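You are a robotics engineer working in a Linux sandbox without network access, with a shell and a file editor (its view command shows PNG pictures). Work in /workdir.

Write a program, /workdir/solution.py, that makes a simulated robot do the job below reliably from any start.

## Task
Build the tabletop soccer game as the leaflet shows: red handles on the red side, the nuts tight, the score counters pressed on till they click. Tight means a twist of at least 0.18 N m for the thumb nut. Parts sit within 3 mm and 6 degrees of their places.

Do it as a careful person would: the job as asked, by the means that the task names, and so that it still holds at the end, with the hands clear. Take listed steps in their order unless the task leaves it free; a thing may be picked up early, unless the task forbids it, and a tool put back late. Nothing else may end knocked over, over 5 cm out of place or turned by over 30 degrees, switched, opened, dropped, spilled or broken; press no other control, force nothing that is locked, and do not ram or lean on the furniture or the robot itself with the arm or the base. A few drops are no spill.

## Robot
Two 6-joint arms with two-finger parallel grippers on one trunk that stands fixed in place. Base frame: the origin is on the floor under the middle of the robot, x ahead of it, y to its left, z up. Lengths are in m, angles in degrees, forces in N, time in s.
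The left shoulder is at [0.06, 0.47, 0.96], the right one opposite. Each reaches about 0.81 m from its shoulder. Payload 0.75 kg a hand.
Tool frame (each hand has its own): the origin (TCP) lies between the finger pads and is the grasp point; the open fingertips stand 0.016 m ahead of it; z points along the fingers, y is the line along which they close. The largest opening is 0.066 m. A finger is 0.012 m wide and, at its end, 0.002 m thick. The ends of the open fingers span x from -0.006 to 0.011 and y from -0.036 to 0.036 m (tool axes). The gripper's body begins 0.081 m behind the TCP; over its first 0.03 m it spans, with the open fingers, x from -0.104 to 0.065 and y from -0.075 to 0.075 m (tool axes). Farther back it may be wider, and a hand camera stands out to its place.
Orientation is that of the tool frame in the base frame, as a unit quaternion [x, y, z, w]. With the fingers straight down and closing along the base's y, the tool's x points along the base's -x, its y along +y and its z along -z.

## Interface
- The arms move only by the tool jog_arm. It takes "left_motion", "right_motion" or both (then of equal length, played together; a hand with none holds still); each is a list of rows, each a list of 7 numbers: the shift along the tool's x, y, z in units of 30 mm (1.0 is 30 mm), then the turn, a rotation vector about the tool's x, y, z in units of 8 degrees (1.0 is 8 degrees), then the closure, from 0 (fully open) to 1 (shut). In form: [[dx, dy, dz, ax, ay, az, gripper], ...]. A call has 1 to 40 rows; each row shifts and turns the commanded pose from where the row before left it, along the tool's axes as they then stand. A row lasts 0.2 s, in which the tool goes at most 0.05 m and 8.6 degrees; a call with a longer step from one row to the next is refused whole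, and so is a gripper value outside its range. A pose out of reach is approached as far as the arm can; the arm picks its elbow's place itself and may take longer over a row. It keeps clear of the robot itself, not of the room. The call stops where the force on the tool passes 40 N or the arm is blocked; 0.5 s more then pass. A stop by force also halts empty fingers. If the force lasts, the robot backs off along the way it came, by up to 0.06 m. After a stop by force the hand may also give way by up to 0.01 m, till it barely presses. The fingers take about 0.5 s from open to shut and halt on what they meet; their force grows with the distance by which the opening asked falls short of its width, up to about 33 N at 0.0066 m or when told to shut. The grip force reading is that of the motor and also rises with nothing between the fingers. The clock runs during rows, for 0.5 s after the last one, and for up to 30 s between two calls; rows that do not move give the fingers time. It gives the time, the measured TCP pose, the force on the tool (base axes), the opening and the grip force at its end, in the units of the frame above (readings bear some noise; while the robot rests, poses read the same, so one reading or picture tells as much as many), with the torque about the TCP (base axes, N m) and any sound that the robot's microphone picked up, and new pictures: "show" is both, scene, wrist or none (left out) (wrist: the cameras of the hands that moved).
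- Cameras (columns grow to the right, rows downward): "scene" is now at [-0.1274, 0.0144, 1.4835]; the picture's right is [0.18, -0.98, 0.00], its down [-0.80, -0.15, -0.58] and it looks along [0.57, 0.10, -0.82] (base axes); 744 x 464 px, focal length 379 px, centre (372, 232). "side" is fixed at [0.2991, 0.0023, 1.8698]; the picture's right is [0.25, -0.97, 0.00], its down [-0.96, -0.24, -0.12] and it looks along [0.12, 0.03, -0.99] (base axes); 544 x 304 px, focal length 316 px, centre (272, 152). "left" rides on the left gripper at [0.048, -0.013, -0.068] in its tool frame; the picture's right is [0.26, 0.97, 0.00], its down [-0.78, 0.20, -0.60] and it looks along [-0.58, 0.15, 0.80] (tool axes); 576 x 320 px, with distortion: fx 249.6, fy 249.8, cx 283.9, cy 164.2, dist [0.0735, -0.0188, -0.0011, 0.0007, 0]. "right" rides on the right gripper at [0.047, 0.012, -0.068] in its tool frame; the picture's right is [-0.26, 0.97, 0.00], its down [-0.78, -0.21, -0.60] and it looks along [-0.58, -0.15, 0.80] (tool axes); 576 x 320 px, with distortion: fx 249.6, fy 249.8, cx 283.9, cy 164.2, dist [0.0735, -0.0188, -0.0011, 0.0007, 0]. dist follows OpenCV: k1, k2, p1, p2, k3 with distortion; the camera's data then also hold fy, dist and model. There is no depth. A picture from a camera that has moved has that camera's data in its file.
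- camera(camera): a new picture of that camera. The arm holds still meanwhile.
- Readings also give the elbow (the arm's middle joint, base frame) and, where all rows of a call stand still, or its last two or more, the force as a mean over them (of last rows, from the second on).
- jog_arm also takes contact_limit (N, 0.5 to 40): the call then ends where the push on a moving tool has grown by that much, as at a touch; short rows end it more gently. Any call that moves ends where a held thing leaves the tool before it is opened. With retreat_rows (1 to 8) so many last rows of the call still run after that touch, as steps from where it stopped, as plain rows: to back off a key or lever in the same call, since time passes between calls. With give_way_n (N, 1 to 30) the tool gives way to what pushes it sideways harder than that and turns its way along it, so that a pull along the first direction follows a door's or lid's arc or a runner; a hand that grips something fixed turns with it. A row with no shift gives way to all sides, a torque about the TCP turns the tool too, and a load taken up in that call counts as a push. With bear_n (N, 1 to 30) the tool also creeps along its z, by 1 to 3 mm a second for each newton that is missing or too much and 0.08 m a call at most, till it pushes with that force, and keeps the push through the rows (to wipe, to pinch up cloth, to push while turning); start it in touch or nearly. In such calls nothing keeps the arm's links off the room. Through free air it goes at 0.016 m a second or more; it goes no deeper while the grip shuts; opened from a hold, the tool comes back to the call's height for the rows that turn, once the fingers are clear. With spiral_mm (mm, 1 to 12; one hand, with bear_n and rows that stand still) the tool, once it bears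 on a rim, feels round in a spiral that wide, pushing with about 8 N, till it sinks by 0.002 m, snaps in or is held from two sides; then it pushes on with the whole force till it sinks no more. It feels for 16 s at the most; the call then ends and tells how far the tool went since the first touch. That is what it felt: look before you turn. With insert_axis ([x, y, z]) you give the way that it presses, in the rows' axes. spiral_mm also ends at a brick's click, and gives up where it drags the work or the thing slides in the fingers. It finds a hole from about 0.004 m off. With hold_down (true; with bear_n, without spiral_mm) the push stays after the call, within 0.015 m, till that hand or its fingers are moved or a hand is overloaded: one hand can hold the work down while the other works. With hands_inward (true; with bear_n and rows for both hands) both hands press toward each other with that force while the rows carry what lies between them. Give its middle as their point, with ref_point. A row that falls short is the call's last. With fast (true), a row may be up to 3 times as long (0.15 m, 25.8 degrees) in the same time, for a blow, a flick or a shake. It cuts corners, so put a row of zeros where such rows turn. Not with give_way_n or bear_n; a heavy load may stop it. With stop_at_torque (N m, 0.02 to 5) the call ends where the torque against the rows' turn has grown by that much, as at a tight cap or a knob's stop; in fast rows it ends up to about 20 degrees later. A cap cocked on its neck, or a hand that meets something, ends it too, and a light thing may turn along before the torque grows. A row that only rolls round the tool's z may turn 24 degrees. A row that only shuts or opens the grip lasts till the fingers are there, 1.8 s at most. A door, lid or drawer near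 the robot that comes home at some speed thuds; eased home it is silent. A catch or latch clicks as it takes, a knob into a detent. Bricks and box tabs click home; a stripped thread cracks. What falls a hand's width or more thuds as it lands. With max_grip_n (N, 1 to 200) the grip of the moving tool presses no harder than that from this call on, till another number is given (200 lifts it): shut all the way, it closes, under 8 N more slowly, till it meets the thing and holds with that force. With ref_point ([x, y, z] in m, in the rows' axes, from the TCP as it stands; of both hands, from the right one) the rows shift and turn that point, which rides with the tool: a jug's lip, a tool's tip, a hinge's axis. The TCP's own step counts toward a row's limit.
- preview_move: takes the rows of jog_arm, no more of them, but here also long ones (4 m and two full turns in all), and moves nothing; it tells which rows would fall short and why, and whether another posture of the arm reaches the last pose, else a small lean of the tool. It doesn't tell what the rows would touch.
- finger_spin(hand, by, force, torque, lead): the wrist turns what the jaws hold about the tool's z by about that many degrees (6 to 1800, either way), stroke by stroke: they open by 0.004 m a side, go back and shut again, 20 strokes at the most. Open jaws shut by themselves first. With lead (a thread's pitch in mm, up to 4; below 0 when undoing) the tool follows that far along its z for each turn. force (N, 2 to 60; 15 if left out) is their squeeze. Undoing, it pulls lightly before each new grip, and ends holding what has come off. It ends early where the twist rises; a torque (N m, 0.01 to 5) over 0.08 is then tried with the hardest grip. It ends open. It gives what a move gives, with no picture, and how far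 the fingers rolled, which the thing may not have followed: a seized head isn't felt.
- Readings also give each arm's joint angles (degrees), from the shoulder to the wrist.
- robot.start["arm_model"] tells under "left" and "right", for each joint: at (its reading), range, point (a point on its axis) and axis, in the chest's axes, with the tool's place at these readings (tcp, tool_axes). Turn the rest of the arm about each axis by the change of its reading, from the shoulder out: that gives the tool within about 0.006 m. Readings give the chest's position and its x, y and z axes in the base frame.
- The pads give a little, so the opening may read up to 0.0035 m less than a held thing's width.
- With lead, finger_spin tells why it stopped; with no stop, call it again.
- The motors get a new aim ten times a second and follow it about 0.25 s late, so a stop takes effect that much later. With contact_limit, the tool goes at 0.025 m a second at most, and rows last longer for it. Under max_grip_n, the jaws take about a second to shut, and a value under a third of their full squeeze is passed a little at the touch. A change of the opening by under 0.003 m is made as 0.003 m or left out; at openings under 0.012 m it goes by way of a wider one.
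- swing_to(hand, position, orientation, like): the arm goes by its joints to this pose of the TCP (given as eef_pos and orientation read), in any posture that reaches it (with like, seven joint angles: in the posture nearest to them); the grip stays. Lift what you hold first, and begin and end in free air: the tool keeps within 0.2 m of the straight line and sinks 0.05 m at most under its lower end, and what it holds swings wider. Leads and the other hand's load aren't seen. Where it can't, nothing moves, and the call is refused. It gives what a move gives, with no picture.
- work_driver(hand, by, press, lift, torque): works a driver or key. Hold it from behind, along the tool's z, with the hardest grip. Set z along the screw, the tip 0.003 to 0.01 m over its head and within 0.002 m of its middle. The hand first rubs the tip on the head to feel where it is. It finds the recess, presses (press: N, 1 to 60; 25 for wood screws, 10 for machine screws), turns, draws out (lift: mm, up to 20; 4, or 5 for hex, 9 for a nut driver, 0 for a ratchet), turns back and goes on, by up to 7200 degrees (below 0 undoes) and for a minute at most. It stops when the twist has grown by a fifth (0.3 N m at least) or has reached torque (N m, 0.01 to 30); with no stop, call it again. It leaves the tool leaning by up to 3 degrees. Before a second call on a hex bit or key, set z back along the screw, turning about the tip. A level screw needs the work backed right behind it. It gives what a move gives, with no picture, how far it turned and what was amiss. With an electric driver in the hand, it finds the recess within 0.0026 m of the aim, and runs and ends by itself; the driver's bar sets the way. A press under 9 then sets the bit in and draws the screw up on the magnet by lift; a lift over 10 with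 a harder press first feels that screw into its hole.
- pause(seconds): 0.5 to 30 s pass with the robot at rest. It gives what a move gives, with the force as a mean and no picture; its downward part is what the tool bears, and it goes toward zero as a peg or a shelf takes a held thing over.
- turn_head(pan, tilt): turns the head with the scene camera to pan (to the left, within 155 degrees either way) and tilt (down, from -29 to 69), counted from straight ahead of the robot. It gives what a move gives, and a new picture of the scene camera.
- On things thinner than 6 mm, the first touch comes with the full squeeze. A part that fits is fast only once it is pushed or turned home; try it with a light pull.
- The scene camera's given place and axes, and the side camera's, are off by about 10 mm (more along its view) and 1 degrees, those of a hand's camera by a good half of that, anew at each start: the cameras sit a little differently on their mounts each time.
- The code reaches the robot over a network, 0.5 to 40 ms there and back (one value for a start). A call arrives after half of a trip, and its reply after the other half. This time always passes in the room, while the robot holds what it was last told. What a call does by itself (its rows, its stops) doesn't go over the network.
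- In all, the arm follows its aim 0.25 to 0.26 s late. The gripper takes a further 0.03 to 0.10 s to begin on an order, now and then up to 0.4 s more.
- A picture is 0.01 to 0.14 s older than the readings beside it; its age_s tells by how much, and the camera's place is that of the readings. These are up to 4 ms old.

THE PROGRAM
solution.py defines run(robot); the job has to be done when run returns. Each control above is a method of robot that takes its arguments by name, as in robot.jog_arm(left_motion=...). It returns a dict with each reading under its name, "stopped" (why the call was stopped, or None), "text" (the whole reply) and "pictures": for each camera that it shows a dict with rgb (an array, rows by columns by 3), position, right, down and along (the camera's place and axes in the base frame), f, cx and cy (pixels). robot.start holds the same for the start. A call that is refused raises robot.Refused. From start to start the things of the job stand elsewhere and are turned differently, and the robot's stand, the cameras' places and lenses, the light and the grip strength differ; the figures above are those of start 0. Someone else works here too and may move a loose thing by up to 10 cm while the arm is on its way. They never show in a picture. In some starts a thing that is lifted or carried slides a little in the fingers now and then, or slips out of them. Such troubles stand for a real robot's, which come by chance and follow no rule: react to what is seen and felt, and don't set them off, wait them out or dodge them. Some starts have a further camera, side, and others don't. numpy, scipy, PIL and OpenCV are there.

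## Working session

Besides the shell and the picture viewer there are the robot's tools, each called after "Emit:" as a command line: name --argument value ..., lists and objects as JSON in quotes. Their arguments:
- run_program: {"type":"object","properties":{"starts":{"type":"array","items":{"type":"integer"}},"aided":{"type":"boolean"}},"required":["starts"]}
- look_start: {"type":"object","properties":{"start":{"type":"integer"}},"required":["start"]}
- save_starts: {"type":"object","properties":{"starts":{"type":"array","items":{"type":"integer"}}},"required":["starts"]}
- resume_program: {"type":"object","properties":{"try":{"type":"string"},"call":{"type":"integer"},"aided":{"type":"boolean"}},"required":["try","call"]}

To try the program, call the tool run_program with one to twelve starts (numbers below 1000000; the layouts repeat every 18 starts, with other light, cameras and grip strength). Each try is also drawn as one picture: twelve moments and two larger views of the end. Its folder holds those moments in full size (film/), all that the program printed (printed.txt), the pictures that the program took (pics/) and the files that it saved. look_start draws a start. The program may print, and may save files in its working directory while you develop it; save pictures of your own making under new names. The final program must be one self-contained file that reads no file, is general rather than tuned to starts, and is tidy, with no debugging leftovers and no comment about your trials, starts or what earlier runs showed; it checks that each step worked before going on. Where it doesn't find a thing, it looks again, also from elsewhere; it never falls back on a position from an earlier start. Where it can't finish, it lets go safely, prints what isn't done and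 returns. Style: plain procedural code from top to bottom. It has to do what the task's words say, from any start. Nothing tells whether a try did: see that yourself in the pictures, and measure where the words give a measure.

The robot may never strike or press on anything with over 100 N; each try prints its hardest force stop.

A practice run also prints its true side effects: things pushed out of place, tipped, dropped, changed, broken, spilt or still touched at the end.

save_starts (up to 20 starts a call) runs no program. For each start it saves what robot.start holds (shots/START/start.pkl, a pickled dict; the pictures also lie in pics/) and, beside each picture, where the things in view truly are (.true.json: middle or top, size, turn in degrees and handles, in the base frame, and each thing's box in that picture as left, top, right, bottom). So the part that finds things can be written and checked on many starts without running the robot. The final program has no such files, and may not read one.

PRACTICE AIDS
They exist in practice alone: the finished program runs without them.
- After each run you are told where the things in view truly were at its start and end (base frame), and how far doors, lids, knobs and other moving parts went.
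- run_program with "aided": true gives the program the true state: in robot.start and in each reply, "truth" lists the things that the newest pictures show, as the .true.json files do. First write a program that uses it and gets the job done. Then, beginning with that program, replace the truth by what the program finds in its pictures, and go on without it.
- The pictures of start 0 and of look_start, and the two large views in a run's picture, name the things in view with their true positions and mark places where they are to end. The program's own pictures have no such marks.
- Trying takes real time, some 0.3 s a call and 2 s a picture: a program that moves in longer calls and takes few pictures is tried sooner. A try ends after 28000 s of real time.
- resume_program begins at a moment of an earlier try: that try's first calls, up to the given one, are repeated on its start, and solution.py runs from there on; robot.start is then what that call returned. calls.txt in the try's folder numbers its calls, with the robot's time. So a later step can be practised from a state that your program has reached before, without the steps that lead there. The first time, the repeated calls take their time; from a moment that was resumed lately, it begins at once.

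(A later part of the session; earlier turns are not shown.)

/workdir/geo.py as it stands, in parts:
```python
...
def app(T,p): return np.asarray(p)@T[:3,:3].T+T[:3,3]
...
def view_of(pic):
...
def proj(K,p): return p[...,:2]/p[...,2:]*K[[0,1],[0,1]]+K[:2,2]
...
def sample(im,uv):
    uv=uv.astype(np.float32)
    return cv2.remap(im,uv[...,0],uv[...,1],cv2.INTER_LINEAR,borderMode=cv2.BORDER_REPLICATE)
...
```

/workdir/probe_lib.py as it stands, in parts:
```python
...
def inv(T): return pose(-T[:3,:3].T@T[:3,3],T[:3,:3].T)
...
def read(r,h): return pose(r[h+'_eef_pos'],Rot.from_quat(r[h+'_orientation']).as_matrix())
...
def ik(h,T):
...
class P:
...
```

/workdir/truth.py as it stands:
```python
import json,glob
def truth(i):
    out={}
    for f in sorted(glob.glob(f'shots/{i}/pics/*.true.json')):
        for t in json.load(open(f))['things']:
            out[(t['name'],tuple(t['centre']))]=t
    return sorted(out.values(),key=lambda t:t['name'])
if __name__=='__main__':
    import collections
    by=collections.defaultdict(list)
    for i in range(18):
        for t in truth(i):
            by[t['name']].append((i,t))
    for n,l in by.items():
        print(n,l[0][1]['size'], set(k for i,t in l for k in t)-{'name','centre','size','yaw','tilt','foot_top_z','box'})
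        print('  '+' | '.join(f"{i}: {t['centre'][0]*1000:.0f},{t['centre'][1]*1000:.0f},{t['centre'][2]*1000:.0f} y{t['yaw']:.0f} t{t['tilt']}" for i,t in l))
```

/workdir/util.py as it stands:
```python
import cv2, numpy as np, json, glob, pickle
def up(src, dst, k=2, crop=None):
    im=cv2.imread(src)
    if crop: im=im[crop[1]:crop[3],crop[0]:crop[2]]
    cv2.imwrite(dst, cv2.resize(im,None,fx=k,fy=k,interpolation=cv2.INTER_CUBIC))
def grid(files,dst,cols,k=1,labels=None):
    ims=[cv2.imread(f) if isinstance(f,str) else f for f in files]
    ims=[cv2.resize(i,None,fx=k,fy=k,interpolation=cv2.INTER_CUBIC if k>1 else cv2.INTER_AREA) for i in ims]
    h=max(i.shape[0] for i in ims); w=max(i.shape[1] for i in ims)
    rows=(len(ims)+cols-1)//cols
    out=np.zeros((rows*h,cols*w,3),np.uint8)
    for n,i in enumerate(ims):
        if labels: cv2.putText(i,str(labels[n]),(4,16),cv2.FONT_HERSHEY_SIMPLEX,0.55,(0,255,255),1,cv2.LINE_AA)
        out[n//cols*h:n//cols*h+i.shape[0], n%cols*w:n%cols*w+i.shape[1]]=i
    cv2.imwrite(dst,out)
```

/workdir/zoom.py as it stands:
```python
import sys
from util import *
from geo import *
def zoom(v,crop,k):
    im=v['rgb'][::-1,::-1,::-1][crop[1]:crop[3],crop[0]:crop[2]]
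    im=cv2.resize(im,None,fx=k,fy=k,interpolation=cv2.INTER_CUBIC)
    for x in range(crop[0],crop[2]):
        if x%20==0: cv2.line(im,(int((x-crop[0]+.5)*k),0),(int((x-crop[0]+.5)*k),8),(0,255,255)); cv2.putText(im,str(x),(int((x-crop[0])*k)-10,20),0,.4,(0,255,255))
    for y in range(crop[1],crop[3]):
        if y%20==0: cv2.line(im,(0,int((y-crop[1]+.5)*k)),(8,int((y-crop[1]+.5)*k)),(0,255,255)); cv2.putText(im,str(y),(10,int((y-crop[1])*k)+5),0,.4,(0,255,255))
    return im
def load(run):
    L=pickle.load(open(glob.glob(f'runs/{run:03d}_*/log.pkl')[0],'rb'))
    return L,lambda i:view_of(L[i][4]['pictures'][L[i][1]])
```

```bash
cd /workdir; cat dyn.py; python3 - <<'E'
import pickle,numpy as np
from probe_lib import *
L=pickle.load(open('runs/006_start14/log.pkl','rb'))
for i,(tag,h,T,_,r) in enumerate(L):
    if i>=52:
        q=ik(h,read(r,h)); c=ik(h,T)
        print(i,tag,r['clock'],c,q-c,(read(r,h)-T)[:3,3]*1000)
E
```

```text
from zoom import *
import probe_lib as pl
def jac(h,q):
    T=pl.fk(h,q); J=np.zeros((6,6))
    for i in range(6):
        d=q.copy(); d[i]+=1e-3; U=pl.fk(h,d)
        J[:3,i]=(U[:3,3]-T[:3,3])/np.radians(1e-3); J[3:,i]=pl.rvec(U[:3,:3]@T[:3,:3].T)/1e-3
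    return J
def joints(r,h):
    q=np.array(r[h+'_joint angles'])[[0,1,3,4,5,6]]
    return q*([1]*6 if h=='right' else [-1,1,1,-1,1,-1])
if __name__=='__main__':
    import matplotlib
52 go 132.3 [-13.57 -11.54 104.59   0.    86.95 -13.57] [ 0.26  1.74 -0.13  0.1  -0.53  0.25] [ 5.2  0.5 -8.5]
53 go 135.0 [45.84 26.29 74.36 -0.16 69.35  0.88] [-0.17  0.16  0.92 -0.04  0.38  0.19] [-2.6 -5.1 -6.9]
54 pause 137.5 [45.84 26.29 74.36 -0.16 69.35  0.88] [-0.07  0.4   0.4   0.01  0.5   0.24] [-2.1 -3.  -6.2]
55 pause 140.0 [45.84 26.29 74.36 -0.16 69.35  0.88] [-0.02  0.42  0.34 -0.05  0.44  0.3 ] [-1.9 -2.5 -6. ]
56 pause 142.5 [45.84 26.29 74.36 -0.16 69.35  0.88] [-0.01  0.54  0.14 -0.04  0.52  0.2 ] [-1.6 -2.  -6. ]
57 go 143.2 [45.84 26.41 74.74 -0.16 68.85  0.89] [-0.02  0.34 -0.04  0.04  0.5   0.17] [-1.1 -1.2 -3.1]
58 go 144.0 [45.84 26.53 75.13 -0.16 68.34  0.89] [ 0.01  0.31 -0.3  -0.06  0.57  0.18] [-0.4 -0.6 -1.4]
59 go 144.7 [45.84 26.66 75.5  -0.16 67.84  0.89] [ 0.03  0.34 -0.4  -0.06  0.64  0.21] [-0.4 -0.3 -1.2]
60 go 145.4 [45.84 26.8  75.87 -0.16 67.34  0.89] [-0.    0.43 -0.41 -0.06  0.56  0.17] [ 0.  -0.3 -1.9]
61 go 146.1 [45.84 26.94 76.23 -0.16 66.84  0.89] [ 0.02  0.39 -0.35 -0.06  0.55  0.2 ] [-0.3 -0.3 -1.8]
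62 go 146.8 [45.84 27.08 76.58 -0.16 66.34  0.89] [ 0.01  0.29 -0.13 -0.06  0.43  0.19] [-0.6 -0.8 -2.1]
63 go 147.5 [45.84 27.23 76.92 -0.16 65.85  0.89] [ 0.02  0.27 -0.19 -0.06  0.51  0.2 ] [-0.7 -0.7 -1.6]
64 go 148.2 [45.84 27.38 77.26 -0.16 65.36  0.9 ] [ 0.04  0.28 -0.27 -0.07  0.58  0.22] [-0.7 -0.5 -1.3]
65 go 149.0 [45.84 27.23 76.92 -0.16 65.85  0.89] [ 0.03  0.42  0.2  -0.07 -0.04  0.21] [-0.8 -0.7 -4.9]
66 go 149.7 [45.84 27.08 76.58 -0.16 66.34  0.89] [ 0.02  0.61  0.47  0.02 -0.02  0.22] [-1.9 -1.6 -8.1]
67 go 150.4 [45.84 26.94 76.23 -0.16 66.84  0.89] [0.02 0.78 0.52 0.05 0.12 0.21] [ -2.5  -2.1 -10. ]
68 go 151.1 [45.84 26.8  75.87 -0.16 67.34  0.89] [0.   0.91 0.67 0.04 0.09 0.19] [ -2.8  -2.7 -12. ]
69 go 151.8 [45.84 26.66 75.5  -0.16 67.84  0.89] [0.01 1.15 0.54 0.02 0.24 0.21] [ -2.8  -2.6 -13.5]
70 go 152.5 [45.84 26.53 75.13 -0.16 68.34  0.89] [ 0.01  1.14  0.81  0.02 -0.02  0.21] [ -3.   -2.8 -14.8]
71 go 153.2 [45.84 26.41 74.74 -0.16 68.85  0.89] [ 0.02  1.29  0.6  -0.04  0.18  0.24] [ -2.7  -2.7 -15.1]
72 go 154.0 [45.84 26.29 74.36 -0.16 69.35  0.88] [0.02 1.43 0.6  0.01 0.15 0.22] [ -2.7  -2.5 -16.3]
73 go 154.7 [45.59 26.73 73.65 -0.11 69.63  0.62] [ 0.27  0.99  0.7  -0.07  0.13  0.39] [ -4.3  -1.2 -13. ]
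74 go 155.4 [45.33 27.16 72.92 -0.06 69.91  0.35] [ 0.18  0.51  0.93 -0.14 -0.08  0.31] [-3.6 -2.  -9.9]
75 go 156.1 [45.08 27.61 72.19 -0.02 70.2   0.09] [ 0.16  0.23  0.75 -0.12  0.12  0.25] [-3.4 -1.9 -6.4]
76 go 156.8 [44.83 28.06 71.45  0.03 70.49 -0.17] [ 0.19  0.33  0.71 -0.2   0.21  0.33] [-3.5 -2.  -7.2]
77 go 157.5 [44.59 28.52 70.69  0.08 70.79 -0.43] [ 0.16  0.32  0.69 -0.21  0.24  0.41] [-3.3 -2.2 -7. ]
78 go 158.3 [44.34 28.98 69.92  0.12 71.1  -0.68] [ 0.2   0.36  0.72 -0.21  0.16  0.35] [-3.5 -1.8 -7.6]
79 go 159.1 [44.1  29.45 69.14  0.16 71.42 -0.94] [ 0.18  0.38  0.55 -0.21  0.33  0.32] [-3.2 -1.8 -6.8]
80 go 159.8 [43.86 29.92 68.34  0.21 71.74 -1.19] [ 0.2   0.55  0.4  -0.22  0.3   0.34] [-2.8 -1.2 -7.6]
81 go 160.5 [44.1  29.45 69.14  0.16 71.42 -0.94] [-0.05  1.04 -0.42 -0.18  0.63  0.09] [ 0.3 -1.2 -7.6]
82 go 161.2 [44.34 28.98 69.92  0.12 71.1  -0.68] [-0.06  1.44 -0.48 -0.08  0.51  0.06] [  0.5  -0.6 -10.8]
83 go 161.9 [44.59 28.52 70.69  0.08 70.79 -0.43] [-0.06  1.89 -0.62 -0.    0.66  0.04] [  0.3  -0.5 -14.2]
84 go 162.7 [44.83 28.06 71.45  0.03 70.49 -0.17] [-0.16  2.36 -0.51  0.17  0.76  0.04] [ -0.2  -1.5 -19.1]
85 go 163.4 [45.08 27.61 72.19 -0.02 70.2   0.09] [-0.02  2.6  -0.37  0.1   0.52  0.2 ] [ -0.9  -0.7 -21.9]
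86 go 164.1 [45.33 27.16 72.92 -0.06 69.91  0.35] [-0.03  2.55 -0.29  0.11  0.49  0.18] [ -1.   -0.9 -21.8]
87 go 164.8 [45.59 26.73 73.65 -0.11 69.63  0.62] [-0.07  2.54 -0.36  0.14  0.58 -0.01] [ -0.8  -1.  -21.2]
88 go 165.5 [45.84 26.29 74.36 -0.16 69.35  0.88] [-0.07  2.44 -0.25  0.16  0.57 -0.02] [ -1.1  -1.3 -20.8]
89 go 166.2 [46.09 26.74 73.62 -0.2  69.64  1.14] [-0.06  1.94  0.52  0.17  0.29 -0.01] [ -2.8  -2.9 -20.6]
90 go 166.9 [46.33 27.19 72.88 -0.25 69.93  1.4 ] [-0.09  1.43  0.64  0.15  0.07  0.07] [ -2.2  -2.8 -16.6]
91 go 167.7 [46.58 27.65 72.13 -0.29 70.23  1.65] [-0.07  0.98  0.82  0.17  0.08  0.09] [ -2.8  -3.1 -13.6]
92 go 168.4 [46.82 28.11 71.36 -0.33 70.53  1.9 ] [-0.12  0.53  0.92  0.15  0.07  0.05] [ -2.6  -3.6 -10.1]
93 go 169.1 [47.06 28.58 70.58 -0.38 70.84  2.15] [-0.04  0.31  0.91  0.1  -0.06  0.14] [-2.6 -2.8 -8. ]
94 go 169.8 [47.29 29.06 69.79 -0.42 71.16  2.4 ] [-0.02  0.24  0.88  0.11  0.03  0.  ] [-2.8 -2.8 -7.3]
95 go 170.5 [47.53 29.54 68.98 -0.46 71.49  2.64] [-0.02  0.31  0.59  0.12  0.25  0.01] [-2.5 -2.4 -6.4]
96 go 171.2 [47.76 30.03 68.17 -0.5  71.82  2.88] [-0.14  0.48  0.31  0.14  0.35 -0.12] [-1.2 -2.5 -6.5]
97 go 171.9 [47.53 29.54 68.98 -0.46 71.49  2.64] [ 0.11  0.98 -0.39  0.1   0.56  0.13] [-1.3  0.5 -7.2]
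98 go 172.7 [47.29 29.06 69.79 -0.42 71.16  2.4 ] [ 0.11  1.51 -0.36  0.07  0.52  0.2 ] [ -1.4   0.4 -12.2]
99 go 173.4 [47.06 28.58 70.58 -0.38 70.84  2.15] [ 0.13  1.99 -0.38  0.05  0.56  0.21] [ -1.6   0.2 -16.5]
100 go 174.1 [46.82 28.11 71.36 -0.33 70.53  1.9 ] [ 0.18  2.41 -0.47 -0.04  0.66  0.29] [ -1.8   0.3 -19.7]
101 go 174.8 [46.58 27.65 72.13 -0.29 70.23  1.65] [ 0.19  2.67 -0.43 -0.06  0.61  0.31] [ -1.9   0.2 -22.2]
102 go 175.5 [46.33 27.19 72.88 -0.25 69.93  1.4 ] [ 0.18  2.5  -0.36 -0.07  0.71  0.3 ] [ -2.2  -0.3 -21. ]
103 go 176.2 [46.09 26.74 73.62 -0.2  69.64  1.14] [ 0.27  2.67 -0.71 -0.1   0.89  0.4 ] [ -2.1   0.9 -20.6]
104 go 176.9 [45.84 26.29 74.36 -0.16 69.35  0.88] [ 0.29  2.68 -0.62 -0.11  0.79  0.42] [ -2.2   0.9 -21. ]
105 go 179.7 [ 13.57 -11.54 104.59  -0.    86.95  13.57] [ 0.36  1.48 -0.41 -0.06  0.13 -0.1 ] [ 2.9  2.4 -5.6]
```

```bash
cd /workdir
rm -f v/*.png; cat > t.py <<'E'
from zoom import *
from truth import truth
ims=[]
for s in range(18):
    st=pickle.load(open(f'shots/{s}/start.pkl','rb'))
    v=view_of(st['pictures']['scene'])
    b=[t for t in truth(s) if t['name']=='soccer game box'][0]['centre']
    # top-down rectified view
    xs,ys=np.meshgrid(np.linspace(.85,.2,217),np.linspace(.62,-.5,373),indexing='ij')
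    uv=proj(v['K'],app(inv(v['T']),np.stack([xs,ys,0*xs+.75],-1)))
    ims.append(sample(v['rgb'],uv)[:,:,::-1].copy())
grid(ims,'v/a.png',4,1.2,labels=range(18))
E
python3 t.py
```

```text
(no output)
```

View /workdir/v/a.png

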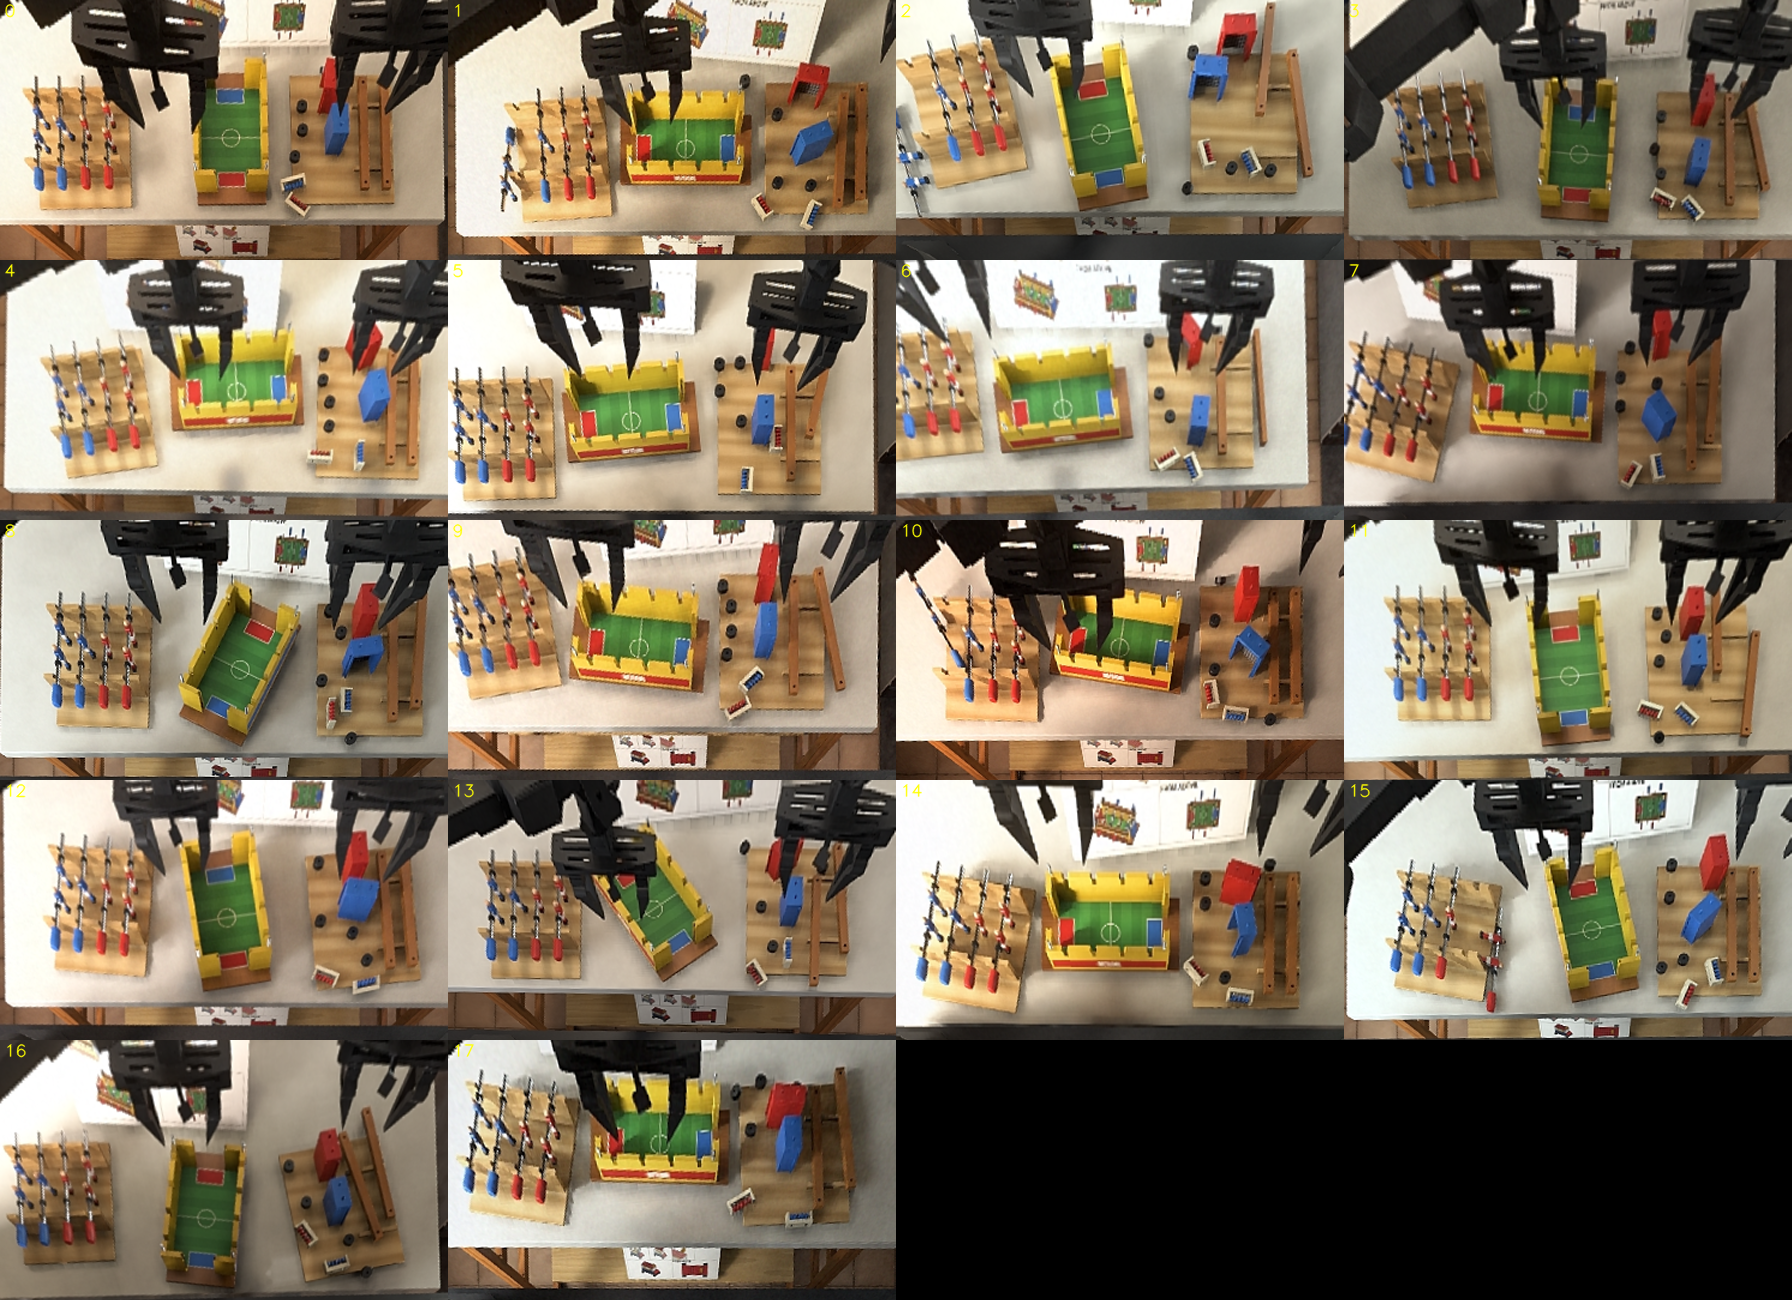

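```bash
cd /workdir; rm -f v/*.png; cat > lab.py <<'E'
from zoom import *
LABELS=['red','blue','yellow','green','brown','tan','cream','black','white']
def ramp(x,a,b): return np.clip((x-a)/(b-a),0,1)
def colours(f):
    hsv=cv2.cvtColor(cv2.GaussianBlur(f,(0,0),.6).clip(0,255)/255+.01,cv2.COLOR_RGB2HSV)
    h,s,v=cv2.split(hsv); h=(h+60)%360-60
    band=lambda a,b,c,d: ramp(h,a,b)*ramp(h,d,c)
    lit=ramp(v,.06,.14)
    return np.dstack([band(-30,-15,8,15)*ramp(s,.4,.6)*lit, band(185,200,235,255)*ramp(s,.2,.38)*lit,
      band(35,41,60,70)*ramp(s,.55,.7)*lit, band(65,85,150,170)*ramp(s,.2,.38)*lit,
      band(9,15,27,33)*ramp(s,.48,.62)*lit, band(20,27,42,50)*ramp(s,.25,.38)*ramp(s,.75,.62)*lit,
      band(15,25,55,70)*ramp(s,.07,.16)*ramp(s,.45,.33)*ramp(v,.25,.42), ramp(v,.4,.25)*ramp(s*v,.12,.06), ramp(s,.25,.12)*ramp(v,.3,.5)])
PAL=np.array([(0,0,255),(255,0,0),(0,255,255),(0,200,0),(0,90,200),(120,170,200),(255,160,255),(60,0,60),(255,255,255)],float)
def paint(P): 
    return np.where(P.max(2)[...,None]>.3,PAL[P.argmax(2)],128).astype(np.uint8)
if __name__=='__main__':
    ims=[]
    for s in (0,2,7,10,15,3):
        st=pickle.load(open(f'shots/{s}/start.pkl','rb'))
        v=view_of(st['pictures']['scene']); ims+=[v['rgb'][90:310,170:620,::-1].copy(),paint(colours(v['f']))[90:310,170:620].copy()]
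    L,V=load(4)
    for i in (18,22,28,5):
        v=V(i); ims+=[cv2.resize(x,(450,250),interpolation=cv2.INTER_AREA) for x in (v['rgb'][::-1,::-1,::-1],paint(colours(v['f']))[::-1,::-1])]
    grid(ims,'v/a.png',4)
E
python3 lab.py
```

```text
(no output)
```

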